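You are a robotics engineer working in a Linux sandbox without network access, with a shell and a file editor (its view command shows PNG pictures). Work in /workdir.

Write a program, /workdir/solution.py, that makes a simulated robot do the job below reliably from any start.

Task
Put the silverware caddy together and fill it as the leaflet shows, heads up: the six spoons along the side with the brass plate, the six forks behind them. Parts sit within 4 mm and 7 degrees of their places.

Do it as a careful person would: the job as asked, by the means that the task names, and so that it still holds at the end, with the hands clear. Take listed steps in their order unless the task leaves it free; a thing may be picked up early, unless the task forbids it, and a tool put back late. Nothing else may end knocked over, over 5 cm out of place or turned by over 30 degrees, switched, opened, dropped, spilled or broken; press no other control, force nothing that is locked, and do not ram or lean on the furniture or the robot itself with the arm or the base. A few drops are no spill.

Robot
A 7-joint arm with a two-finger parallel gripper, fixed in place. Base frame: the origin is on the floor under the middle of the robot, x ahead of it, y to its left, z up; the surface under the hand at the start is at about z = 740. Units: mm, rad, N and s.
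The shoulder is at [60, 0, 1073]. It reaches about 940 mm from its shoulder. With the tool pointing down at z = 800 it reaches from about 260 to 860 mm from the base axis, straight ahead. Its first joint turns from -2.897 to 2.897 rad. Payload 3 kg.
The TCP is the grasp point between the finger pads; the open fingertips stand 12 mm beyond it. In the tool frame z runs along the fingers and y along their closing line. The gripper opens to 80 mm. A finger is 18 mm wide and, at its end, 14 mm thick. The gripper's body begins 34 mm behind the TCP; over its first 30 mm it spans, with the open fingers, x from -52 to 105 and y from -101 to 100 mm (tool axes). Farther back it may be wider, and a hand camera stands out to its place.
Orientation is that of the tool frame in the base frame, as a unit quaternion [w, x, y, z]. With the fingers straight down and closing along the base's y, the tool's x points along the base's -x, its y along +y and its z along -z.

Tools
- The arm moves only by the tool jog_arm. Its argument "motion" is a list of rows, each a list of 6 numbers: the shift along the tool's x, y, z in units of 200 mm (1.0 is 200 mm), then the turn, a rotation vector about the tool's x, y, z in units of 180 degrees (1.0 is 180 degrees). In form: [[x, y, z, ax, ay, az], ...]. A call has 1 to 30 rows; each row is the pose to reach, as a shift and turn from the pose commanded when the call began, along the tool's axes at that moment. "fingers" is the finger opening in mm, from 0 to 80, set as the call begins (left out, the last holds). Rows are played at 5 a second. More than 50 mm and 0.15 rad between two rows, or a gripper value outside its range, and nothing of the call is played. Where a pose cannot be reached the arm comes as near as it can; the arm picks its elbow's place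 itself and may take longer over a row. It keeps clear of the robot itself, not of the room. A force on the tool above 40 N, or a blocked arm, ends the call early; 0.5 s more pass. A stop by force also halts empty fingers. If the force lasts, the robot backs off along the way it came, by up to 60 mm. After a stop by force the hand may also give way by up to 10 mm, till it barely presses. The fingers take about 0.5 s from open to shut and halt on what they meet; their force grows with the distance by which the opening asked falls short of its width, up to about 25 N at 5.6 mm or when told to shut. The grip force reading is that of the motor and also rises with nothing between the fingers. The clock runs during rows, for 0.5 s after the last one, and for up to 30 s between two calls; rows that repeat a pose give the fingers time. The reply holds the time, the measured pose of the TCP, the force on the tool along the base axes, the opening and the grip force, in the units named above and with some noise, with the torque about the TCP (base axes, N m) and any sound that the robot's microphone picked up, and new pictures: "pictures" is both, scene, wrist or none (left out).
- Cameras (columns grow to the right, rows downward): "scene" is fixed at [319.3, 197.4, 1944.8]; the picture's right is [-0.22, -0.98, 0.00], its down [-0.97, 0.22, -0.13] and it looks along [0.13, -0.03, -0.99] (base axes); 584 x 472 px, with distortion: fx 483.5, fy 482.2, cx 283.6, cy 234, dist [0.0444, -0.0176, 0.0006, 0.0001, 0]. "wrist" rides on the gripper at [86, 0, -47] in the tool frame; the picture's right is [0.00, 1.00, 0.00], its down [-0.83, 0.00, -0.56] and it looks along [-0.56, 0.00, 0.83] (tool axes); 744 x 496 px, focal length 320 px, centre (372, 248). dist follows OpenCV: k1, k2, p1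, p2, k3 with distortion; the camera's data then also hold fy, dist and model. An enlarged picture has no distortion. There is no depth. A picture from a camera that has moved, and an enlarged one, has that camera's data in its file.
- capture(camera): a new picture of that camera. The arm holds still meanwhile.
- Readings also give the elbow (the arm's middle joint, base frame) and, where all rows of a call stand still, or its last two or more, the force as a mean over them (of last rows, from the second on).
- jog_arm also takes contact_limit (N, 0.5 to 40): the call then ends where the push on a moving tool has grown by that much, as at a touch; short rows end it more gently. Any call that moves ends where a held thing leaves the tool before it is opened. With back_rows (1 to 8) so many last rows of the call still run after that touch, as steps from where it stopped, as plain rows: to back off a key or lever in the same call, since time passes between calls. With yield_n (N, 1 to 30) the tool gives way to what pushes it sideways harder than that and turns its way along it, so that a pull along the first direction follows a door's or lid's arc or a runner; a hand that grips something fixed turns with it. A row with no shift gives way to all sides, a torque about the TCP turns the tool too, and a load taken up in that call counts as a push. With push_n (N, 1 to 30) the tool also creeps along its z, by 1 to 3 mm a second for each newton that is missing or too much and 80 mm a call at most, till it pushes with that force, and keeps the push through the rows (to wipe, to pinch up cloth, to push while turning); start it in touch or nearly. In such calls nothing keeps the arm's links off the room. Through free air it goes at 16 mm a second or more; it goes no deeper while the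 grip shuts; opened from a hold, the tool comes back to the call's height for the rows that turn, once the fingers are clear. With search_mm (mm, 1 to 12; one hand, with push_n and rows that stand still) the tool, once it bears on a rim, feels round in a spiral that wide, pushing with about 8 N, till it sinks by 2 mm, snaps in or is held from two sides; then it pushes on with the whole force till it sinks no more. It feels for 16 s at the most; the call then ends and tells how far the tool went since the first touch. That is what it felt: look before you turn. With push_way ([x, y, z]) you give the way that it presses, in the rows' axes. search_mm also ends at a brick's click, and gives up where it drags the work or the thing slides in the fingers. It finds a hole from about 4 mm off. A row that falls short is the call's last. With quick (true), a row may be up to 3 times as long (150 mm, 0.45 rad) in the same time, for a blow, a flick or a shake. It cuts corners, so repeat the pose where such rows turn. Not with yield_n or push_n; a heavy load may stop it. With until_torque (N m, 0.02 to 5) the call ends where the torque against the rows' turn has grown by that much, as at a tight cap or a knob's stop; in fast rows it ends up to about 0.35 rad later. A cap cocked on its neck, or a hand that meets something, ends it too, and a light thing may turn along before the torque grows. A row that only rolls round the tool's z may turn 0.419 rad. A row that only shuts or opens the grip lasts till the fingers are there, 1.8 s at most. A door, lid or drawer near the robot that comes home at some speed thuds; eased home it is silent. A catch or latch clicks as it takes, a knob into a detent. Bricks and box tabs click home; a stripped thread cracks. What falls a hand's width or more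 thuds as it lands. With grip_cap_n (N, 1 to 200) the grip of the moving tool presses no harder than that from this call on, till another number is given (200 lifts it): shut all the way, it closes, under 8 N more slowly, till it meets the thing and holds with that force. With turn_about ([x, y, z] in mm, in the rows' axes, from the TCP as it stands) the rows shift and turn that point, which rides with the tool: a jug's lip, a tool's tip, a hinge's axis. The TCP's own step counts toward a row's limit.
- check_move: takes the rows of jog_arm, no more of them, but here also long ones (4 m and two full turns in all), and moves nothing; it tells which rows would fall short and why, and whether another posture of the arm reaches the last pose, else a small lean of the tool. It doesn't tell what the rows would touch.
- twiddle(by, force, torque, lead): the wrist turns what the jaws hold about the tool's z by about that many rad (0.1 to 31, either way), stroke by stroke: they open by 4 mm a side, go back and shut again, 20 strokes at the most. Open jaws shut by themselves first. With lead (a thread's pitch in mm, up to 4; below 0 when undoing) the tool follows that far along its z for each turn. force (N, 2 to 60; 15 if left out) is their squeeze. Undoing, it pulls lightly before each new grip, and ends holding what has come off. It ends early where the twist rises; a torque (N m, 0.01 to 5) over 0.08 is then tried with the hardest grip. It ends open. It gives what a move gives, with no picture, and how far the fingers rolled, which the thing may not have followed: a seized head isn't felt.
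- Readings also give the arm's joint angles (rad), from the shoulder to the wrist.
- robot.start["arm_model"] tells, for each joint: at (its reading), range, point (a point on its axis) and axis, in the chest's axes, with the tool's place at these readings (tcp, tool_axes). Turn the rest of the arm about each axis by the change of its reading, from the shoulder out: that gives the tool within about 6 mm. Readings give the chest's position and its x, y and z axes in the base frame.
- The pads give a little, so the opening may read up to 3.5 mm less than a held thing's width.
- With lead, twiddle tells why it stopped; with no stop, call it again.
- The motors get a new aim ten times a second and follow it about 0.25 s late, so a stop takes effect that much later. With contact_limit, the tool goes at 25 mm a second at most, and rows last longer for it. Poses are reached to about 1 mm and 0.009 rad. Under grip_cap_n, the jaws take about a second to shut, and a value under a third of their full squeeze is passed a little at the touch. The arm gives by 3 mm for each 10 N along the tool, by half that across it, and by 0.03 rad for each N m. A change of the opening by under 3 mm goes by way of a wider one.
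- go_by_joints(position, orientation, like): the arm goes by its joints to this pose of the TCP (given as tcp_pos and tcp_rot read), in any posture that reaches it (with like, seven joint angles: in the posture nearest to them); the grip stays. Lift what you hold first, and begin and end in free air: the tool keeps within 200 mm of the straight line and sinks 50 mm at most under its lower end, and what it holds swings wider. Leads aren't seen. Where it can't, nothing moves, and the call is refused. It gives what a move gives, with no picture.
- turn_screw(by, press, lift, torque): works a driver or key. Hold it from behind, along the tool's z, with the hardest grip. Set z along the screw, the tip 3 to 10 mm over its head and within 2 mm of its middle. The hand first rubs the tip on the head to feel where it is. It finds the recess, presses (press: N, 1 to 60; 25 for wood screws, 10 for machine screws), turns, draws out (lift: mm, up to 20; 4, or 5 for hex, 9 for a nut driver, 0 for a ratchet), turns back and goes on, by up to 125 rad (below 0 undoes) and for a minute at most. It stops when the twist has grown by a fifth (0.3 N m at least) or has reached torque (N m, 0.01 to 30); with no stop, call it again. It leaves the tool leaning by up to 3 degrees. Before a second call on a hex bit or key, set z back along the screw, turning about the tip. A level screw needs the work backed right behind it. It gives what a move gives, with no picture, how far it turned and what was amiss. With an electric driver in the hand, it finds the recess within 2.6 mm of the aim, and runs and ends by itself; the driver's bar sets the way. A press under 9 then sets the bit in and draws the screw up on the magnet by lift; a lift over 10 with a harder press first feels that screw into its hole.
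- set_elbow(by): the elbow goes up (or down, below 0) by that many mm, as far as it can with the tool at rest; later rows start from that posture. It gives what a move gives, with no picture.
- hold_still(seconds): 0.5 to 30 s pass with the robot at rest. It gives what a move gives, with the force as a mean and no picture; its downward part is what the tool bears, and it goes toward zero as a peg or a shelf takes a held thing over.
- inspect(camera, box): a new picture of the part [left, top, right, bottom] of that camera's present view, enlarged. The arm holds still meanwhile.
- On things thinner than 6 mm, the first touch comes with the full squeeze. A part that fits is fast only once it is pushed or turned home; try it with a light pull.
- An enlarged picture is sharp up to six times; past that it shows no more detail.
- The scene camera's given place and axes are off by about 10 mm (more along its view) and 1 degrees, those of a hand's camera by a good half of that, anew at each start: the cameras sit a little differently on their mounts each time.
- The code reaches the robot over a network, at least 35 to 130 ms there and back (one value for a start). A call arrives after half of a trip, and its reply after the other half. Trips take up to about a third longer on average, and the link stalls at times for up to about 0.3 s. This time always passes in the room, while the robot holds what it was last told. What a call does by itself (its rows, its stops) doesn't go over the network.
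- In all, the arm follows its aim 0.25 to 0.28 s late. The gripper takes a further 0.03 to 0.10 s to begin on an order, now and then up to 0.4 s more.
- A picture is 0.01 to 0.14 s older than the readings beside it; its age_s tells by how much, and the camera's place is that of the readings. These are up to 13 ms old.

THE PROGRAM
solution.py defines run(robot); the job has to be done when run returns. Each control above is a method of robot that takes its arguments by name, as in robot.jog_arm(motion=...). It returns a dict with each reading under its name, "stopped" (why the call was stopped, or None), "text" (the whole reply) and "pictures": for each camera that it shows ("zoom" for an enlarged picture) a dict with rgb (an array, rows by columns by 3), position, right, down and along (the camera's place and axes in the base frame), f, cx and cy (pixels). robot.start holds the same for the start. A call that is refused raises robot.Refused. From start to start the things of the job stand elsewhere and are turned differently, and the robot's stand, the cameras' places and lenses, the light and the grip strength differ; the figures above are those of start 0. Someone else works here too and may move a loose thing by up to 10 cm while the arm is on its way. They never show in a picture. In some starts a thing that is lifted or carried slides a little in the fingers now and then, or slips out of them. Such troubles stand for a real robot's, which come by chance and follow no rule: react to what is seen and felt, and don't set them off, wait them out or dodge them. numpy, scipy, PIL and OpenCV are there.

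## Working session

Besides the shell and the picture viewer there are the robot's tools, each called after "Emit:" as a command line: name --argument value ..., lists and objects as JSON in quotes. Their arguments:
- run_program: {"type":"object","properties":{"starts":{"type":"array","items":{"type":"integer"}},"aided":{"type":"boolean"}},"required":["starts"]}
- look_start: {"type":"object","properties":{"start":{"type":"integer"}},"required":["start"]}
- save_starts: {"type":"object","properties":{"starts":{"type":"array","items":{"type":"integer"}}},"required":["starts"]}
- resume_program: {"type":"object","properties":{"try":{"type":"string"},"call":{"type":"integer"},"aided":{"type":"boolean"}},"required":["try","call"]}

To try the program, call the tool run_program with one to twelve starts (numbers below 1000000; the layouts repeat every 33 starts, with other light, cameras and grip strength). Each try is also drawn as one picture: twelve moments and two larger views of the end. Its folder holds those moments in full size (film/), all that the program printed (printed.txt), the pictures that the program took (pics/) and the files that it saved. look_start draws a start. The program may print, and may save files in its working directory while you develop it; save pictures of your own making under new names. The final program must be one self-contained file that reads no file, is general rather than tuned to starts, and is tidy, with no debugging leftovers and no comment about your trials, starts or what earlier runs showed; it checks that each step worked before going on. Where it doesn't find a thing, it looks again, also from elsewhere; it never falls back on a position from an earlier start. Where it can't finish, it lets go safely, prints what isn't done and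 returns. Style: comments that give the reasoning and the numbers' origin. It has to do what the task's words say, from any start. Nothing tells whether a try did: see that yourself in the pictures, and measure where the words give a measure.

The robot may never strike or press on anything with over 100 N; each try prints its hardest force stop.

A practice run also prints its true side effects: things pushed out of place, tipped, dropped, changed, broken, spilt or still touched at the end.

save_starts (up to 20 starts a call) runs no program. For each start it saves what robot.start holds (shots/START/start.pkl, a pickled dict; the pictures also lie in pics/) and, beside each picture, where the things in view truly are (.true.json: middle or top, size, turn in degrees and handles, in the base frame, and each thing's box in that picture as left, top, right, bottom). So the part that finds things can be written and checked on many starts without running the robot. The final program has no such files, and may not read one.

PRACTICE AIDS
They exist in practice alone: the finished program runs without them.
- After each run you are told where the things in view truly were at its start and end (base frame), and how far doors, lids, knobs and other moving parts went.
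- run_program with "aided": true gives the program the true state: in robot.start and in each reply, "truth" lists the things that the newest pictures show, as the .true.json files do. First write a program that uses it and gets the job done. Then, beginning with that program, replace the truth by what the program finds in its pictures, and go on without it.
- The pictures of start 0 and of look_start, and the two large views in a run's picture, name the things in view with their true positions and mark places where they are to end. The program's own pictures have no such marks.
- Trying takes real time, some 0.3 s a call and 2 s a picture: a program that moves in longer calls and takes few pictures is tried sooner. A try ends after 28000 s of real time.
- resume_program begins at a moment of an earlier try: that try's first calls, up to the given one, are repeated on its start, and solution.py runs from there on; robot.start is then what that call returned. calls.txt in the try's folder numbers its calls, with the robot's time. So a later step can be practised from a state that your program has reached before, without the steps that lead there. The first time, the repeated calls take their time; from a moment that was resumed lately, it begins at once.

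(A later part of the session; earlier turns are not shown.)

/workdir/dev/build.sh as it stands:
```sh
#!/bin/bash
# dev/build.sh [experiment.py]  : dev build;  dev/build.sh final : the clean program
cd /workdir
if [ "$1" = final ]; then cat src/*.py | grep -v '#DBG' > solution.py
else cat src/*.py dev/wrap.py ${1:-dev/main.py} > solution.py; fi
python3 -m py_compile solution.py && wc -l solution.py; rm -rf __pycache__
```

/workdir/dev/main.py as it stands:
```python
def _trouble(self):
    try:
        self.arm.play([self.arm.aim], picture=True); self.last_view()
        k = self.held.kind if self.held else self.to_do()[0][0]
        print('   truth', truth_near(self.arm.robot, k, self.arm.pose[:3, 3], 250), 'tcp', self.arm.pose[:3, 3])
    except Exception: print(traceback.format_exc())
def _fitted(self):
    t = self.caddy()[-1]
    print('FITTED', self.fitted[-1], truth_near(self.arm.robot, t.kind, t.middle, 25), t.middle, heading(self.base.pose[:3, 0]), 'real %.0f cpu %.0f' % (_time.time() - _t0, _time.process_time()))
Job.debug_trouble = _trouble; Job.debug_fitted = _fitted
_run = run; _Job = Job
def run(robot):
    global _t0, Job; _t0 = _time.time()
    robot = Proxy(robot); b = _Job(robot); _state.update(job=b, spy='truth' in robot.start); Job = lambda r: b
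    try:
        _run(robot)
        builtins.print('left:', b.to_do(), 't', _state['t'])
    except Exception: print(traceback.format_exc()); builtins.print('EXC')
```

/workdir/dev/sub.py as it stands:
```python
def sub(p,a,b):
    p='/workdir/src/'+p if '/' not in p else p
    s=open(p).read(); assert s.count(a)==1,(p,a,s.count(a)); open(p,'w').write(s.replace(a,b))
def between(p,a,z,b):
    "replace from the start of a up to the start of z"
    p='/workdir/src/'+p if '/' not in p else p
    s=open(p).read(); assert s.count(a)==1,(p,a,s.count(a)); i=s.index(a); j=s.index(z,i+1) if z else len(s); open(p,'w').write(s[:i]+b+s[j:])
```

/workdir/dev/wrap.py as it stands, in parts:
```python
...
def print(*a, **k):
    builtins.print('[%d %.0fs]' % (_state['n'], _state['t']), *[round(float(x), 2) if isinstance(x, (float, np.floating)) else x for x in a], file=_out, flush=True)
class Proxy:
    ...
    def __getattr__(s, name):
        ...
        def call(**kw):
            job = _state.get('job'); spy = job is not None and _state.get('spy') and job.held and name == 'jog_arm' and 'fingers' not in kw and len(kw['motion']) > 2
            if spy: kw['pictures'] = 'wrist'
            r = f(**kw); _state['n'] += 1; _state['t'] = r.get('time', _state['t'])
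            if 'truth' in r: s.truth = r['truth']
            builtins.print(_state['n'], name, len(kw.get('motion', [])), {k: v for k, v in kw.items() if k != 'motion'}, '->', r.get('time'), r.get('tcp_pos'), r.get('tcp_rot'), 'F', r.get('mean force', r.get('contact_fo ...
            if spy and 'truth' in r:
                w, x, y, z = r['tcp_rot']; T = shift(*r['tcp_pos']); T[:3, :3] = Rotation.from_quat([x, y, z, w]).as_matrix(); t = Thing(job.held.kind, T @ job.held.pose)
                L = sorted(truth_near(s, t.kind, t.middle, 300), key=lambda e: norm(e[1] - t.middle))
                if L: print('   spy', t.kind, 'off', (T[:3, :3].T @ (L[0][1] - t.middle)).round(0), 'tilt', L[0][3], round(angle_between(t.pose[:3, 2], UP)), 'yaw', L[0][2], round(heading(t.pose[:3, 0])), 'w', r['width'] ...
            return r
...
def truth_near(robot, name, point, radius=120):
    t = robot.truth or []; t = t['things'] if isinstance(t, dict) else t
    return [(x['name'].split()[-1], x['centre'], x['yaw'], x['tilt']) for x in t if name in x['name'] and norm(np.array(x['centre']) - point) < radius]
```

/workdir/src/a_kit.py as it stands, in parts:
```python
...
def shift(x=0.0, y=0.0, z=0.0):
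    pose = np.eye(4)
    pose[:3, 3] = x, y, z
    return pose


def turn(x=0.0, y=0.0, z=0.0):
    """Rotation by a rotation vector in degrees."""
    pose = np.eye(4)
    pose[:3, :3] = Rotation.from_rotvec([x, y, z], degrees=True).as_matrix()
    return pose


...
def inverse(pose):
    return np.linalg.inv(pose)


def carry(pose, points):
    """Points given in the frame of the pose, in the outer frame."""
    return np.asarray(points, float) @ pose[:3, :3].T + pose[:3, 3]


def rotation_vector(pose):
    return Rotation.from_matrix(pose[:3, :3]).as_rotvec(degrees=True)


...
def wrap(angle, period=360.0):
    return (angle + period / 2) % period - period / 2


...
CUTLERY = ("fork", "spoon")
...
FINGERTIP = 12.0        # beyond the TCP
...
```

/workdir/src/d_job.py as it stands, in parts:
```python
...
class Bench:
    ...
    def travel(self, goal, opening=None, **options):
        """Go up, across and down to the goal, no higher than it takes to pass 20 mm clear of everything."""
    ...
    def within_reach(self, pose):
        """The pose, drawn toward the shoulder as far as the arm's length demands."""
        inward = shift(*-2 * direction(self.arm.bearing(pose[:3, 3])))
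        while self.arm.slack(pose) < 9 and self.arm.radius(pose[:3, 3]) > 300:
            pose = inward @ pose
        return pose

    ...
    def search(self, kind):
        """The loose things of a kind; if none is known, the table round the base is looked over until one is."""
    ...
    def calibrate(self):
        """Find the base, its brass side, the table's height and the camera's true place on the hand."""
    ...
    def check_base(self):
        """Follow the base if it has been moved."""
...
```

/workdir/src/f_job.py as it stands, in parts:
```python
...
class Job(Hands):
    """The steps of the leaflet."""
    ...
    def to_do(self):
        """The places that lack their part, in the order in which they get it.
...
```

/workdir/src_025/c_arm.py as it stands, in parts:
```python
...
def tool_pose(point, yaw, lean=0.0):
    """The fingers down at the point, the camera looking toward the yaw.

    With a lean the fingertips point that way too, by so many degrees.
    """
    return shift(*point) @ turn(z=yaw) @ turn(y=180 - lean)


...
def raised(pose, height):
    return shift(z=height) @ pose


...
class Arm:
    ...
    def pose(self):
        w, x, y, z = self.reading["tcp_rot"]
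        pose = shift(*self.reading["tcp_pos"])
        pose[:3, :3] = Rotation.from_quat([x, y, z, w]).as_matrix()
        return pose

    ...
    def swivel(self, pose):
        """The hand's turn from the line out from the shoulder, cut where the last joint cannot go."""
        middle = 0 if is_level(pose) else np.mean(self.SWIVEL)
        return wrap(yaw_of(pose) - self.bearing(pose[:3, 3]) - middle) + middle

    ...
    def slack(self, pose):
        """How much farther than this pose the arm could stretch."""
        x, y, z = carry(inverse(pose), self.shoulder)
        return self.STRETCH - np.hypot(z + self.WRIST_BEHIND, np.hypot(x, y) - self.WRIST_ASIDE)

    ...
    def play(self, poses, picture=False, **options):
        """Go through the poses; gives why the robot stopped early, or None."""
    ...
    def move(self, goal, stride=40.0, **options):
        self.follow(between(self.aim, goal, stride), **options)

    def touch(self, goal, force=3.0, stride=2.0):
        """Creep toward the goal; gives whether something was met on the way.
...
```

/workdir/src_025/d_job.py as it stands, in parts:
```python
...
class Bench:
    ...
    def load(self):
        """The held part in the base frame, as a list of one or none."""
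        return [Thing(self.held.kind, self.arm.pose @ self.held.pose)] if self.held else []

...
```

```bash
cd /workdir; python3 - <<'EOF'
import pickle,numpy as np
for S in range(22):
    st=pickle.load(open(f'shots/{S}/start.pkl','rb')); print(S,np.degrees(st['joint angles']).round(),np.array(st['tcp_pos']).round())
EOF
python3 - <<'EOF'
exec(open('/workdir/dev/sub.py').read())
sub('/workdir/dev/wrap.py',"r.get('grip_force'), ","r.get('grip_force'), 'J', np.degrees(r.get('joint angles', [])).round(), ")
EOF
cat > dev/x5.py <<'EOF'
def run(robot):
    robot = Proxy(robot); j = Job(robot); a = j.arm
    try:
        j.calibrate()
        print(robot.check_move(motion=[[0,0,-0.2,0,0,0],[-3,0,0,0,0,0]]))
        print(robot.check_move(motion=[[0,0,-0.2,0,0,0],[0,0,-0.3,0,0,0.3]]))
        print(robot.check_move(motion=[[0,0,-0.2,0,0,0],[0,0,-0.3,0,0,0.6],[0,0,-0.3,0,0,0.99]]))
        print(robot.check_move(motion=[[0,0,-0.2,0,0,0],[0,0,-0.3,0,0,-0.6],[0,0,-0.3,0,0,-0.99]]))
        for force, dy, ang in ((12, -8, -3), (20, -8, -4), (28, -8, -5)):
            g = tool_pose([0, -8, FINGERTIP], 180)
            if a.swivel(j.base.pose @ g) < -100 or a.swivel(j.base.pose @ g) > 100: g = tool_pose([0, -8, FINGERTIP], 0)
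            g = g @ turn(z=90) if a.swivel(j.base.pose @ g @ turn(z=90)) > 0 and a.swivel(j.base.pose @ g @ turn(z=90)) < 120 else g @ turn(z=-90)
            p = j.base.pose @ g
            print('swivel', a.swivel(p), a.slack(p))
            j.travel(raised(p, 20), 70)
            print(a.touch(raised(p, -5)), a.pose[:3, 3] - p[:3, 3])
            a.play([a.aim] * 15, push_n=float(force)); a.aim = a.pose
            print('pressed', a.reading['contact_force'], a.pose[:3, 3] - p[:3, 3], a.reading['stopped'])
            goal = j.base.pose @ shift(y=dy) @ turn(z=ang) @ inverse(j.base.pose) @ a.aim
            a.play(between(a.aim, goal, 1.5), push_n=float(force)); a.aim = a.pose
            print('dragged', a.reading['contact_force'], a.reading['torque'], a.pose[:3, 3] - goal[:3, 3], a.reading['stopped'], a.reading['text'])
            a.move(raised(a.aim, 30), stride=10)
            old = j.base.pose; j.check_base()
            d = inverse(old) @ j.base.pose; print('moved', d[:3, 3], rotation_vector(d), truth_near(robot, 'base', j.base.middle))
    except Exception: print(traceback.format_exc())
EOF
dev/build.sh dev/x5.py
```

```text
0 [ -5. -35.  -1. 155.  -1.  59.  -5.] [ 407.  -35. 1048.]
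1 [ 42.  -6.   0. 136.   0.  50.  42.] [ 419.  324. 1006.]
2 [ 61. -27.  36. 145.  19.  58.  85.] [  -7.  405. 1042.]
3 [ 65.  -5.   2. 130.   0.  55.  66.] [ 260.  463. 1035.]
4 [  0. -17.  -1. 146.  -1.  52.  -1.] [ 485.   -7. 1019.]
5 [ 66. -17.  22. 143.   8.  54.  83.] [  66.  438. 1028.]
6 [ 14. -32.   0. 158.   0.  54.  14.] [ 400.   87. 1019.]
7 [  6. -19.   0. 146.   0.  53.   6.] [ 476.   48. 1024.]
8 [ 74.  -6.  12. 131.   2.  55.  85.] [  91.  496. 1035.]
9 [ 54. -16.  -4. 140.  -1.  57.  51.] [ 348.  338. 1050.]
10 [ 66. -32.  29. 151.  17.  59.  82.] [  18.  376. 1045.]
11 [  5.  -6.   0. 139.   0.  47.   5.] [533.  42. 986.]
12 [ 58.  -6.   1. 124.   0.  62.  59.] [ 324.  444. 1081.]
13 [  7.  -5.   1. 137.   0.  48.   8.] [539.  67. 992.]
14 [ 71. -12.   1. 135.   0.  57.  71.] [ 210.  444. 1053.]
15 [ 69.  -3.   1. 127.   0.  57.  70.] [ 237.  486. 1044.]
16 [ 16. -19.   0. 147.   0.  52.  17.] [ 460.  121. 1020.]
17 [  6. -31.   0. 149.   0.  61.   6.] [ 432.   39. 1067.]
18 [ 67.  -9.  21. 135.   4.  53.  86.] [  69.  481. 1026.]
19 [ 42.  -6.   0. 131.   0.  55.  42.] [ 430.  334. 1034.]
20 [ 41. -20.   1. 137.   0.  63.  42.] [ 385.  294. 1089.]
21 [ 51.  -5.   0. 127.   0.  58.  51.] [ 381.  399. 1054.]
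1810 solution.py
```

Emit:
run_program --starts '[49]' --aided true

```text
start 49: the program ran to its end; ended at 68 s after 25 calls; force stops 0; side effects: none; picture: runs/029_start49/film.png
truly, at the start (base frame, mm): slate caddy base middle [630.0, 514.0, 753.0], turned -31.0 degrees; pine tree end middle [444.0, 486.0, 813.0], turned -43.0 degrees; pine tree end middle [583.0, 321.0, 813.0], turned -77.0 degrees; caddy rail middle [418.0, 605.0, 746.0], turned 45.0 degrees; caddy rail middle [735.0, 322.0, 746.0], turned 45.0 degrees; bistro fork middle [333.0, 603.0, 747.0], turned -46.0 degrees; bistro fork middle [322.0, 655.0, 747.0], turned -43.0 degrees; bistro fork middle [296.0, 689.0, 747.0], turned -45.0 degrees; bistro fork middle [243.0, 695.0, 747.0], turned -45.0 degrees; bistro fork middle [226.0, 751.0, 747.0], turned -43.0 degrees; bistro fork middle [192.0, 849.0, 747.0], turned -30.0 degrees; bistro spoon middle [737.0, 250.0, 747.0], turned -48.0 degrees; bistro spoon middle [764.0, 209.0, 747.0], turned -43.0 degrees; bistro spoon middle [803.0, 179.0, 747.0], turned -45.0 degrees; bistro spoon middle [830.0, 135.0, 747.0], turned -46.0 degrees; bistro spoon middle [864.0, 110.0, 747.0], turned -43.0 degrees
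truly, at the end (base frame, mm): slate caddy base middle [630.0, 514.0, 753.0], turned -31.0 degrees; pine tree end middle [444.0, 486.0, 813.0], turned -43.0 degrees; pine tree end middle [583.0, 321.0, 813.0], turned -77.0 degrees; caddy rail middle [418.0, 605.0, 746.0], turned 45.0 degrees; caddy rail middle [735.0, 322.0, 746.0], turned 45.0 degrees; bistro fork middle [333.0, 603.0, 747.0], turned -46.0 degrees; bistro fork middle [322.0, 655.0, 747.0], turned -43.0 degrees; bistro fork middle [296.0, 689.0, 747.0], turned -45.0 degrees; bistro fork middle [243.0, 695.0, 747.0], turned -45.0 degrees; bistro fork middle [226.0, 751.0, 747.0], turned -43.0 degrees; bistro fork middle [192.0, 849.0, 747.0], turned -30.0 degrees; bistro spoon middle [737.0, 250.0, 747.0], turned -48.0 degrees; bistro spoon middle [764.0, 209.0, 747.0], turned -43.0 degrees; bistro spoon middle [803.0, 179.0, 747.0], turned -45.0 degrees; bistro spoon middle [830.0, 135.0, 747.0], turned -46.0 degrees; bistro spoon middle [864.0, 110.0, 747.0], turned -43.0 degrees
```

```bash
cd /workdir; cut -c1-900 runs/029_start49/out.txt; tail -8 runs/029_start49/calls.log | cut -c1-400
```

```text
[6 25s] calib 0.95 0.93 [629.59 513.89 766.  ] 148.67
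[6 25s] brass [1.01 0.17]
[9 39s] table 0.3
[11 39s] {'stopped': None, 'text': 'would fall short: row 2 (row 2: the arm is stretched; short by 561.0 mm and 0.0 rad; no clear posture reaches the last pose from here)', 'would fall short': 'row 2 (row 2: the arm is stretched; short by 561.0 mm and 0.0 rad; no clear posture reaches the last pose from here)', 'truth': [{'name': 'slate caddy base', 'centre': [630.0, 514.0, 753.0], 'size': [330.0, 124.0, 26.0], 'yaw': -31.0, 'tilt': 0, 'foot_top_z': [740.0, 766.0]}, {'name': 'pine tree end', 'centre': [444.0, 486.0, 813.0], 'size': [112.0, 12.0, 136.0], 'yaw': -43.0, 'tilt': 0, 'foot_top_z': [745.0, 881.0]}, {'name': 'pine tree end', 'centre': [583.0, 321.0, 813.0], 'size': [112.0, 12.0, 136.0], 'yaw': -77.0, 'tilt': 0, 'foot_top_z': [745.0, 881.0]}, {'name': 'caddy rail', 'centre': [418.0, 605.0, 746.0], 'size': [320.0, 30.0, 12.0], 'yaw': 45.0, 'tilt': 0, 'foot_top_z': [740.0, 752.0]},
[12 39s] {'stopped': None, 'text': 'every row is in reach', 'every row is in reach': '', 'truth': [{'name': 'slate caddy base', 'centre': [630.0, 514.0, 753.0], 'size': [330.0, 124.0, 26.0], 'yaw': -31.0, 'tilt': 0, 'foot_top_z': [740.0, 766.0]}, {'name': 'pine tree end', 'centre': [444.0, 486.0, 813.0], 'size': [112.0, 12.0, 136.0], 'yaw': -43.0, 'tilt': 0, 'foot_top_z': [745.0, 881.0]}, {'name': 'pine tree end', 'centre': [583.0, 321.0, 813.0], 'size': [112.0, 12.0, 136.0], 'yaw': -77.0, 'tilt': 0, 'foot_top_z': [745.0, 881.0]}, {'name': 'caddy rail', 'centre': [418.0, 605.0, 746.0], 'size': [320.0, 30.0, 12.0], 'yaw': 45.0, 'tilt': 0, 'foot_top_z': [740.0, 752.0]}, {'name': 'caddy rail', 'centre': [735.0, 322.0, 746.0], 'size': [320.0, 30.0, 12.0], 'yaw': 45.0, 'tilt': 0, 'foot_top_z': [740.0, 752.0]}, {'name': 'bistro fork', 'centre': [333.0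, 603.0, 747.0], 'size': [24.0, 15.0, 190.0
[13 39s] {'stopped': None, 'text': 'would fall short: row 3 (row 3: joint 7 at its end (1 is at the shoulder); short by 0.0 mm and 0.593 rad; another posture of the arm reaches the last pose)', 'would fall short': 'row 3 (row 3: joint 7 at its end (1 is at the shoulder); short by 0.0 mm and 0.593 rad; another posture of the arm reaches the last pose)', 'truth': [{'name': 'slate caddy base', 'centre': [630.0, 514.0, 753.0], 'size': [330.0, 124.0, 26.0], 'yaw': -31.0, 'tilt': 0, 'foot_top_z': [740.0, 766.0]}, {'name': 'pine tree end', 'centre': [444.0, 486.0, 813.0], 'size': [112.0, 12.0, 136.0], 'yaw': -43.0, 'tilt': 0, 'foot_top_z': [745.0, 881.0]}, {'name': 'pine tree end', 'centre': [583.0, 321.0, 813.0], 'size': [112.0, 12.0, 136.0], 'yaw': -77.0, 'tilt': 0, 'foot_top_z': [745.0, 881.0]}, {'name': 'caddy rail', 'centre': [418.0, 605.0, 746.0], 'size': [320.0, 30.0, 12.0], 'yaw': 45.0,
[14 39s] {'stopped': None, 'text': 'every row is in reach', 'every row is in reach': '', 'truth': [{'name': 'slate caddy base', 'centre': [630.0, 514.0, 753.0], 'size': [330.0, 124.0, 26.0], 'yaw': -31.0, 'tilt': 0, 'foot_top_z': [740.0, 766.0]}, {'name': 'pine tree end', 'centre': [444.0, 486.0, 813.0], 'size': [112.0, 12.0, 136.0], 'yaw': -43.0, 'tilt': 0, 'foot_top_z': [745.0, 881.0]}, {'name': 'pine tree end', 'centre': [583.0, 321.0, 813.0], 'size': [112.0, 12.0, 136.0], 'yaw': -77.0, 'tilt': 0, 'foot_top_z': [745.0, 881.0]}, {'name': 'caddy rail', 'centre': [418.0, 605.0, 746.0], 'size': [320.0, 30.0, 12.0], 'yaw': 45.0, 'tilt': 0, 'foot_top_z': [740.0, 752.0]}, {'name': 'caddy rail', 'centre': [735.0, 322.0, 746.0], 'size': [320.0, 30.0, 12.0], 'yaw': 45.0, 'tilt': 0, 'foot_top_z': [740.0, 752.0]}, {'name': 'bistro fork', 'centre': [333.0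, 603.0, 747.0], 'size': [24.0, 15.0, 190.0
[14 39s] swivel 16.78 41.76
[16 45s] True [-0.23 -0.16  0.  ]
[17 49s] pressed [-4.7, -5.0, 12.0] [-0.23 -0.16  0.  ] None
[18 50s] dragged [3.9, 4.1, 10.6] [0.08, 0.19, -0.12] [2.62 4.69 0.1 ] None time: 50.5
tcp_pos: [623.3, 505.0, 778.4]
tcp_rot: [0.005, -0.468, 0.884, 0.002]
contact_force: [3.9, 4.1, 10.6]
torque: [0.08, 0.19, -0.12]
width: 70.2
grip_force: 0.1
joint angles: [0.813, 1.052, -0.122, 1.196, 0.14, 0.892, -0.309]
elbow: [285.0, 223.9, 1160.5]
joints allow a turn about the tool's z of: [2.618, -3.665]
chest position: [-0.1, -0.2, 1072.9]
chest axes: [[1.0, 0.0, 0.0001], [0.0, 1.0, 0.0001], [-0.0001, -0.0001, 1.0]]
[20 55s] base 0.93 [-0.27 -0.06  0.  ]
[20 55s] moved [-0.  0.  0.] [0. 0. 0.] [('base', [630.0, 514.0, 753.0], -31.0, 0)]
[20 55s] swivel 16.78 41.76
[22 61s] True [0.37 0.04 0.  ]
[23 65s] pressed [-5.2, -4.3, 19.2] [0.37 0.04 0.  ] None
[24 66s] dragged [5.8, 6.8, 17.1] [-0.03, 0.03, 0.03] [3.92 4.85 0.  ] None time: 66.5
tcp_pos: [625.1, 505.4, 778.3]
tcp_rot: [0.008, -0.461, 0.887, 0.004]
contact_force: [5.8, 6.8, 17.1]
torque: [-0.03, 0.03, 0.03]
width: 69.7
grip_force: 0.1
joint angles: [0.798, 1.054, -0.099, 1.192, 0.117, 0.885, -0.283]
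elbow: [287.8, 219.5, 1155.3]
joints allow a turn about the tool's z of: [2.618, -3.665]
chest position: [-0.2, -0.2, 1072.9]
chest axes: [[1.0, 0.0, 0.0002], [0.0, 1.0, 0.0001], [-0.0002, -0.0001, 1.0]]
[25 68s] Traceback (most recent call last):
  File "solution.py", line 1807, in run
    a.move(raised(a.aim, 30), stride=10)
    ~~~~~~^^^^^^^^^^^^^^^^^^^^^^^^^^^^^^
  File "solution.py", line 910, in move
    self.follow(between(self.aim, goal, stride), **options)
    ~~~~~~~~~~~^^^^^^^^^^^^^^^^^^^^^^^^^^^^^^^^^^^^^^^^^^^^
  File "solution.py", line 889, in follow
    raise Trouble("the arm fell short of its aim")
<run_path>.Trouble: the arm fell short of its aim

18 jog_arm 6 {'push_n': 12.0} -> 50.5 [623.3, 505.0, 778.4] [0.005, -0.468, 0.884, 0.002] F [3.9, 4.1, 10.6] T [0.08, 0.19, -0.12] w 70.2 0.1 J [ 47.  60.  -7.  69.   8.  51. -18.]  
19 jog_arm 4 {} -> 51.9 [620.8, 501.0, 799.0] [-0.001, -0.469, 0.883, 0.0] F [-0.4, -0.3, -0.4] T [0.01, 0.01, -0.01] w 70.5 0.1 J [ 47.  57.  -7.  71.   8.  53. -18.]  
20 jog_arm 12 {'fingers': 80.0, 'pictures': 'wrist'} -> 54.9 [614.8, 497.8, 1020.1] [-0.035, -0.359, 0.933, -0.015] F [-0.19, 0.03, -0.18] T [-0.01, 0.03, 0.04] w 79.9 0.0 J [47. 45. -9. 58.  6. 81. -3.]  
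21 jog_arm 12 {'fingers': 70.0} -> 58.2 [624.5, 506.4, 795.3] [-0.002, -0.489, 0.872, -0.002] F [0.21, 0.35, -0.45] T [-0.02, 0.04, -0.03] w 70.0 0.2 J [ 46.  59.  -6.  67.   6.  54. -19.]  
22 jog_arm 12 {'contact_limit': 3.0} -> 61.1 [625.8, 507.1, 778.3] [-0.001, -0.489, 0.872, 0.0] F [0.4, -0.1, 0.9] T [-0.06, -0.03, -0.01] w 70.0 0.1 J [ 45.  61.  -5.  66.   6.  53. -19.] stopped in row 12: the force on the tool changed by as much as was ask {'stopped in row 12': "the force on the tool changed by as much as was asked; the commanded pose now lies on the row's line, as far along as
23 jog_arm 15 {'push_n': 20.0} -> 64.7 [625.8, 507.1, 778.3] [0.001, -0.489, 0.872, 0.0] F [-5.19, -4.95, 18.57] T [-0.19, 0.17, -0.03] w 69.8 0.0 J [ 45.  61.  -5.  66.   6.  53. -19.]  
24 jog_arm 6 {'push_n': 20.0} -> 66.5 [625.1, 505.4, 778.3] [0.008, -0.461, 0.887, 0.004] F [5.8, 6.8, 17.1] T [-0.03, 0.03, 0.03] w 69.7 0.1 J [ 46.  60.  -6.  68.   7.  51. -16.]  
25 jog_arm 4 {} -> 68.0 [621.3, 500.1, 793.7] [-0.001, -0.459, 0.888, 0.0] F [0.2, 0.4, 0.6] T [-0.01, 0.02, 0.0] w 70.1 0.1 J [ 46.  58.  -6.  70.   6.  52. -16.]  
```

```bash
cd /workdir; cat > dev/x5.py <<'EOF'
def run(robot):
    robot = Proxy(robot); j = Job(robot); a = j.arm
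    try:
        j.calibrate()
        B = j.base.pose
        g = tool_pose([0, -8, FINGERTIP], 90)
        p = B @ g
        j.travel(raised(p, 20), 70)
        print(a.touch(raised(p, -5)), a.pose[:3, 3] - p[:3, 3])
        a.play([a.aim] * 10, push_n=25.0)
        for k in range(4):
            goal = shift(*B[:3, :3] @ [0, -6, 0]) @ a.aim
            a.play(between(a.aim, goal, 1.5), push_n=25.0, picture=True)
            print('dragged', a.reading['contact_force'], a.reading['torque'], carry(inverse(B), a.pose[:3, 3]), a.reading['stopped'], truth_near(robot, 'base', j.base.middle))
        a.play(between(a.aim, raised(a.aim, 40), 10)); a.aim = a.pose
        j.check_base(); B = j.base.pose
        p = B @ tool_pose([0, 62 + 16, -4], 90, 15)
        print(a.slack(p))
        j.travel(raised(p, 40), 70)
        print(a.touch(p))
        for k in range(5):
            goal = shift(*B[:3, :3] @ [0, -6, 0]) @ a.aim
            a.play(between(a.aim, goal, 1.5), picture=True)
            print('hooked', a.reading['contact_force'], a.reading['torque'], carry(inverse(B), a.pose[:3, 3]), a.reading['stopped'], truth_near(robot, 'base', j.base.middle))
            if a.reading['stopped']: break
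        a.play(between(a.aim, shift(*B[:3, :3] @ [0, 10, 0]) @ a.aim, 5))
        a.play(between(a.aim, j.within_reach(raised(a.aim, 40)), 10)); a.aim = a.pose
        j.check_base()
    except Exception: print(traceback.format_exc())
EOF
dev/build.sh dev/x5.py
```

```text
1814 solution.py
```

Emit:
run_program --starts '[49]' --aided true

```text
start 49: the program ran to its end; ended at 79 s after 29 calls; force stops 0; side effects: none; picture: runs/030_start49/film.png
truly, at the start (base frame, mm): slate caddy base middle [630.0, 514.0, 753.0], turned -31.0 degrees; pine tree end middle [444.0, 486.0, 813.0], turned -43.0 degrees; pine tree end middle [583.0, 321.0, 813.0], turned -77.0 degrees; caddy rail middle [418.0, 605.0, 746.0], turned 45.0 degrees; caddy rail middle [735.0, 322.0, 746.0], turned 45.0 degrees; bistro fork middle [333.0, 603.0, 747.0], turned -46.0 degrees; bistro fork middle [322.0, 655.0, 747.0], turned -43.0 degrees; bistro fork middle [296.0, 689.0, 747.0], turned -45.0 degrees; bistro fork middle [243.0, 695.0, 747.0], turned -45.0 degrees; bistro fork middle [226.0, 751.0, 747.0], turned -43.0 degrees; bistro fork middle [192.0, 849.0, 747.0], turned -30.0 degrees; bistro spoon middle [737.0, 250.0, 747.0], turned -48.0 degrees; bistro spoon middle [764.0, 209.0, 747.0], turned -43.0 degrees; bistro spoon middle [803.0, 179.0, 747.0], turned -45.0 degrees; bistro spoon middle [830.0, 135.0, 747.0], turned -46.0 degrees; bistro spoon middle [864.0, 110.0, 747.0], turned -43.0 degrees
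truly, at the end (base frame, mm): slate caddy base middle [621.0, 501.0, 753.0], turned -31.0 degrees; pine tree end middle [444.0, 486.0, 813.0], turned -43.0 degrees; pine tree end middle [583.0, 321.0, 813.0], turned -77.0 degrees; caddy rail middle [418.0, 605.0, 746.0], turned 45.0 degrees; caddy rail middle [735.0, 322.0, 746.0], turned 45.0 degrees; bistro fork middle [333.0, 603.0, 747.0], turned -46.0 degrees; bistro fork middle [322.0, 655.0, 747.0], turned -43.0 degrees; bistro fork middle [296.0, 689.0, 747.0], turned -45.0 degrees; bistro fork middle [243.0, 695.0, 747.0], turned -45.0 degrees; bistro fork middle [226.0, 751.0, 747.0], turned -43.0 degrees; bistro fork middle [192.0, 849.0, 747.0], turned -30.0 degrees; bistro spoon middle [737.0, 250.0, 747.0], turned -48.0 degrees; bistro spoon middle [764.0, 209.0, 747.0], turned -43.0 degrees; bistro spoon middle [803.0, 179.0, 747.0], turned -45.0 degrees; bistro spoon middle [830.0, 135.0, 747.0], turned -46.0 degrees; bistro spoon middle [864.0, 110.0, 747.0], turned -43.0 degrees
```

```bash
cd /workdir; cut -c1-300 runs/030_start49/out.txt
```

```text
[6 25s] calib 0.95 0.92 [629.46 514.11 766.  ] 148.58
[6 25s] brass [1.02 0.18]
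[9 37s] table 0.3
[12 44s] True [-0.49 -0.48  0.  ]
[14 48s] dragged [1.1, 1.6, 22.5] [-0.06, 0.26, 0.0] [ 0.22 -8.55 12.1 ] None [('base', [630.0, 514.0, 753.0], -31.0, 0)]
[15 50s] dragged [8.7, 12.5, 23.6] [0.12, 0.21, -0.16] [-0.11 -9.92 12.1 ] None [('base', [630.0, 514.0, 753.0], -31.0, 0)]
[16 51s] dragged [7.6, 13.3, 25.1] [0.09, 0.2, -0.16] [ -0.66 -15.54  12.3 ] None [('base', [630.0, 514.0, 753.0], -31.0, 0)]
[17 53s] dragged [8.7, 13.3, 24.7] [0.15, 0.21, -0.14] [ -0.7  -21.42  12.2 ] None [('base', [630.0, 514.0, 753.0], -31.0, 0)]
[19 57s] base 0.93 [-0.09  0.33  0.  ]
[19 57s] 1.19
[21 66s] False
[22 67s] hooked [0.5, 0.2, -0.2] [0.01, 0.04, -0.02] [ 0.2  72.64 -3.4 ] None [('base', [630.0, 514.0, 753.0], -31.0, 0)]
[23 68s] hooked [8.7, 10.7, -1.0] [-0.03, -0.03, -0.01] [-0.16 70.55 -2.1 ] None [('base', [629.0, 513.0, 753.0], -31.0, 0)]
[24 70s] hooked [7.7, 11.2, 0.8] [0.0, -0.03, -0.01] [-1.23 65.2   0.  ] None [('base', [626.0, 509.0, 753.0], -31.0, 0)]
[25 71s] hooked [8.0, 14.5, 1.1] [0.05, 0.07, 0.03] [-1.24 60.04  1.4 ] None [('base', [624.0, 505.0, 753.0], -31.0, 0)]
[26 73s] hooked [9.2, 14.4, 3.0] [0.05, 0.02, 0.02] [-1.17 55.51  2.4 ] None [('base', [621.0, 501.0, 753.0], -31.0, 0)]
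[29 79s] base 0.26 [1.14 2.95 0.  ]
```

```bash
cd /workdir; cat > dev/main2.py <<'EOF'
_run = run; _Job = Job
def run(robot):
    global _t0, Job; _t0 = _time.time()
    robot = Proxy(robot); b = _Job(robot); _state.update(job=b, spy='truth' in robot.start); Job = lambda r: b
    full = b.to_do; b.to_do = lambda: [p for p in full() if p[0] not in CUTLERY]
    try:
        _run(robot)
        builtins.print('left:', b.to_do(), 't', _state['t'])
    except Exception: print(traceback.format_exc()); builtins.print('EXC')
EOF
dev/build.sh dev/main2.py
```

```text
1794 solution.py
```

Emit:
run_program --starts '[53,51]'

```text
start 53: the program ran to its end; ended at 91 s after 25 calls; force stops 0; side effects: none; picture: runs/031_start53/film.png
truly, at the start (base frame, mm): slate caddy base middle [512.0, 462.0, 753.0], turned 159.0 degrees; pine tree end middle [335.0, 394.0, 813.0], turned -50.0 degrees; pine tree end middle [422.0, 261.0, 813.0], turned -78.0 degrees; caddy rail middle [286.0, 538.0, 746.0], turned 47.0 degrees; caddy rail middle [593.0, 251.0, 746.0], turned 45.0 degrees; bistro fork middle [212.0, 545.0, 747.0], turned -46.0 degrees; bistro fork middle [185.0, 587.0, 747.0], turned -46.0 degrees; bistro fork middle [155.0, 619.0, 747.0], turned -45.0 degrees; bistro fork middle [127.0, 657.0, 747.0], turned -46.0 degrees; bistro fork middle [85.0, 680.0, 747.0], turned -43.0 degrees; bistro fork middle [67.0, 767.0, 747.0], turned -41.0 degrees; bistro spoon middle [595.0, 183.0, 747.0], turned -46.0 degrees; bistro spoon middle [623.0, 138.0, 747.0], turned -43.0 degrees; bistro spoon middle [662.0, 108.0, 747.0], turned -45.0 degrees; bistro spoon middle [688.0, 64.0, 747.0], turned -46.0 degrees; bistro spoon middle [723.0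, 39.0, 747.0], turned -43.0 degrees
truly, at the end (base frame, mm): slate caddy base middle [512.0, 462.0, 753.0], turned 159.0 degrees; pine tree end middle [649.0, 408.0, 818.0], turned -111.0 degrees; caddy rail middle [286.0, 538.0, 746.0], turned 47.0 degrees; caddy rail middle [593.0, 251.0, 746.0], turned 45.0 degrees; bistro fork middle [212.0, 545.0, 747.0], turned -46.0 degrees; bistro fork middle [185.0, 587.0, 747.0], turned -46.0 degrees; bistro fork middle [155.0, 619.0, 747.0], turned -45.0 degrees; bistro fork middle [127.0, 657.0, 747.0], turned -46.0 degrees; bistro fork middle [85.0, 680.0, 747.0], turned -43.0 degrees; bistro fork middle [67.0, 767.0, 747.0], turned -41.0 degrees; bistro spoon middle [595.0, 183.0, 747.0], turned -46.0 degrees; bistro spoon middle [623.0, 138.0, 747.0], turned -43.0 degrees; bistro spoon middle [662.0, 108.0, 747.0], turned -45.0 degrees; bistro spoon middle [688.0, 64.0, 747.0], turned -46.0 degrees; bistro spoon middle [723.0, 39.0, 747.0], turned -43.0 degrees; bistro spoon middle [826.0, 39.0, 747.0], turned -58.0 degrees
EXC

start 51: the program ran to its end; ended at 88 s after 29 calls; force stops 0; side effects: none; picture: runs/031_start51/film.png
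truly, at the start (base frame, mm): slate caddy base middle [520.0, 416.0, 753.0], turned -40.0 degrees; pine tree end middle [344.0, 379.0, 813.0], turned -42.0 degrees; pine tree end middle [515.0, 239.0, 813.0], turned -53.0 degrees; caddy rail middle [364.0, 551.0, 746.0], turned 45.0 degrees; caddy rail middle [664.0, 251.0, 746.0], turned 45.0 degrees; bistro fork middle [286.0, 550.0, 747.0], turned -46.0 degrees; bistro fork middle [251.0, 584.0, 747.0], turned -43.0 degrees; bistro fork middle [225.0, 619.0, 747.0], turned -45.0 degrees; bistro fork middle [195.0, 655.0, 747.0], turned -47.0 degrees; bistro fork middle [156.0, 680.0, 747.0], turned -43.0 degrees; bistro fork middle [137.0, 774.0, 747.0], turned -42.0 degrees; bistro spoon middle [659.0, 164.0, 747.0], turned -46.0 degrees; bistro spoon middle [694.0, 138.0, 747.0], turned -43.0 degrees; bistro spoon middle [733.0, 108.0, 747.0], turned -45.0 degrees; bistro spoon middle [759.0, 64.0, 747.0], turned -46.0 degrees; bistro spoon middle [793.0, 39.0, 747.0], turned -43.0 degrees
truly, at the end (base frame, mm): slate caddy base middle [520.0, 416.0, 753.0], turned -40.0 degrees; pine tree end middle [407.0, 511.0, 818.0], turned -130.0 degrees; pine tree end middle [515.0, 239.0, 813.0], turned -53.0 degrees; caddy rail middle [364.0, 551.0, 746.0], turned 45.0 degrees; caddy rail middle [664.0, 251.0, 746.0], turned 45.0 degrees; bistro fork middle [286.0, 550.0, 747.0], turned -46.0 degrees; bistro fork middle [251.0, 584.0, 747.0], turned -43.0 degrees; bistro fork middle [225.0, 619.0, 747.0], turned -45.0 degrees; bistro fork middle [195.0, 655.0, 747.0], turned -47.0 degrees; bistro fork middle [156.0, 680.0, 747.0], turned -43.0 degrees; bistro fork middle [137.0, 774.0, 747.0], turned -42.0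 degrees; bistro spoon middle [659.0, 164.0, 747.0], turned -46.0 degrees; bistro spoon middle [694.0, 138.0, 747.0], turned -43.0 degrees; bistro spoon middle [733.0, 108.0, 747.0], turned -45.0 degrees; bistro spoon middle [759.0, 64.0, 747.0], turned -46.0 degrees; bistro spoon middle [793.0, 39.0, 747.0], turned -43.0 degrees
EXC
```

```bash
cd /workdir; for s in 53 51; do python3 - <<EOF
import re
for l in open('runs/031_start$s/calls.log'):
    m=re.search(r'^(\d+) (\w+) (\d+).*-> \S+ (\[.*?\]).* J (\[.*?\])',l)
    if m and (int(m[3])>9 or m[2]!='jog_arm'): print(m[1],m[2],m[3],m[4],m[5], 'pic' if 'wrist' in l else '')
EOF
done
```

```text
1 jog_arm 13 [450.2, 411.5, 1071.9] [ 45.   8.   2. 107.  -0.  73.   0.] pic
2 jog_arm 20 [605.5, 551.2, 987.9] [ 38.  51.  13.  54. -11.  76. -94.] pic
3 jog_arm 16 [519.8, 483.0, 959.1] [ 48.  35.  -1.  82.  -5.  76. -20.] pic
4 jog_arm 16 [501.3, 590.3, 989.3] [ 61.  40. -11.  73.   8.  68.  56.] pic
5 jog_arm 14 [610.4, 411.1, 962.9] [ 39.  32.  -2.  88.  -1.  63. -31.] pic
6 jog_arm 11 [390.9, 398.8, 967.9] [ 44.  -1.   6. 140.   8.  30. -25.] pic
7 jog_arm 27 [552.2, 516.4, 907.2] [  34.   40.   15.   86.  -12.   56. -178.] pic
8 jog_arm 30 [512.9, 462.6, 805.4] [ 59.  40. -14. 104.  15.  38. -10.] 
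10 jog_arm 14 [512.4, 462.4, 778.5] [ 58.  43. -13. 103.  15.  36. -10.] 
12 jog_arm 13 [408.3, 352.7, 1021.0] [ 61.  -1. -16. 126.  -1.  63.   0.] pic
13 jog_arm 11 [368.8, 246.2, 981.6] [ 51. -24. -12. 160. -19.  34.  41.] pic
14 jog_arm 18 [423.1, 260.9, 918.5] [ 74.  -3. -39. 147.  -2.  36. -65.] pic
16 jog_arm 16 [422.7, 260.9, 851.0] [ 76.  10. -37. 147.  15.  25. -77.] 
19 jog_arm 12 [648.7, 408.3, 896.6] [ 61.  46. -34.  85.  29.  58. -50.] pic
22 jog_arm 12 [648.6, 407.6, 856.0] [ 59.  49. -32.  85.  30.  54. -50.] 
25 jog_arm 12 [603.3, 373.8, 1028.9] [ 74.  29. -48.  95.  23.  66. -14.] pic
1 jog_arm 13 [339.9, 493.7, 1071.9] [ 60.   8.   0. 107.  -0.  74.   0.] pic
2 jog_arm 16 [636.0, 469.0, 989.0] [ 39.  40.   1.  72.  -0.  68. -85.] pic
3 jog_arm 16 [534.1, 434.3, 960.4] [ 52.  31. -12.  89.   4.  74. -10.] pic
4 jog_arm 16 [550.1, 540.9, 987.7] [ 63.  39. -21.  76.  15.  67.  66.] pic
5 jog_arm 14 [593.1, 335.1, 963.5] [ 46.  23. -15. 103.   5.  58. -21.] pic
6 jog_arm 11 [381.7, 396.0, 968.8] [ 58.  -2.  -7. 142.  -1.  28.   2.] pic
7 jog_arm 12 [517.2, 416.0, 803.4] [ 51.  35.  -9. 111.  10.  34.  -6.] 
9 jog_arm 15 [520.5, 416.2, 778.5] [ 51.  39.  -9. 110.  10.  32.  -6.] 
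11 jog_arm 13 [407.2, 315.4, 1030.6] [ 51.  -7.  -9. 131.  -1.  63.   1.] pic
13 jog_arm 18 [344.5, 382.1, 918.4] [ 70.   2. -16. 142.   1.  36. -85.] pic
15 jog_arm 16 [344.5, 379.3, 851.3] [ 73.  12. -18. 142.   8.  26. -91.] 
18 jog_arm 16 [408.3, 510.6, 895.9] [ 80.  27. -26. 112.  17.  44.  -5.] pic
23 jog_arm 12 [406.4, 511.4, 871.6] [ 81.  30. -26. 112.  19.  41.  -6.] 
26 jog_arm 13 [407.3, 510.6, 856.1] [ 80.  32. -25. 112.  20.  40.  -6.] 
```

```bash
cd /workdir; tail -12 runs/031_start51/out.txt | cut -c1-200
```

```text
[29 88s] Traceback (most recent call last):
  File "solution.py", line 1792, in run
    _run(robot)
    ~~~~^^^^^^^
  File "solution.py", line 1726, in run
    job.work()
    ~~~~~~~~^^
  File "solution.py", line 1704, in work
    self.debug_fitted()  #DBG
    ^^^^^^^^^^^^^^^^^
AttributeError: 'Job' object has no attribute 'debug_fitted'
```

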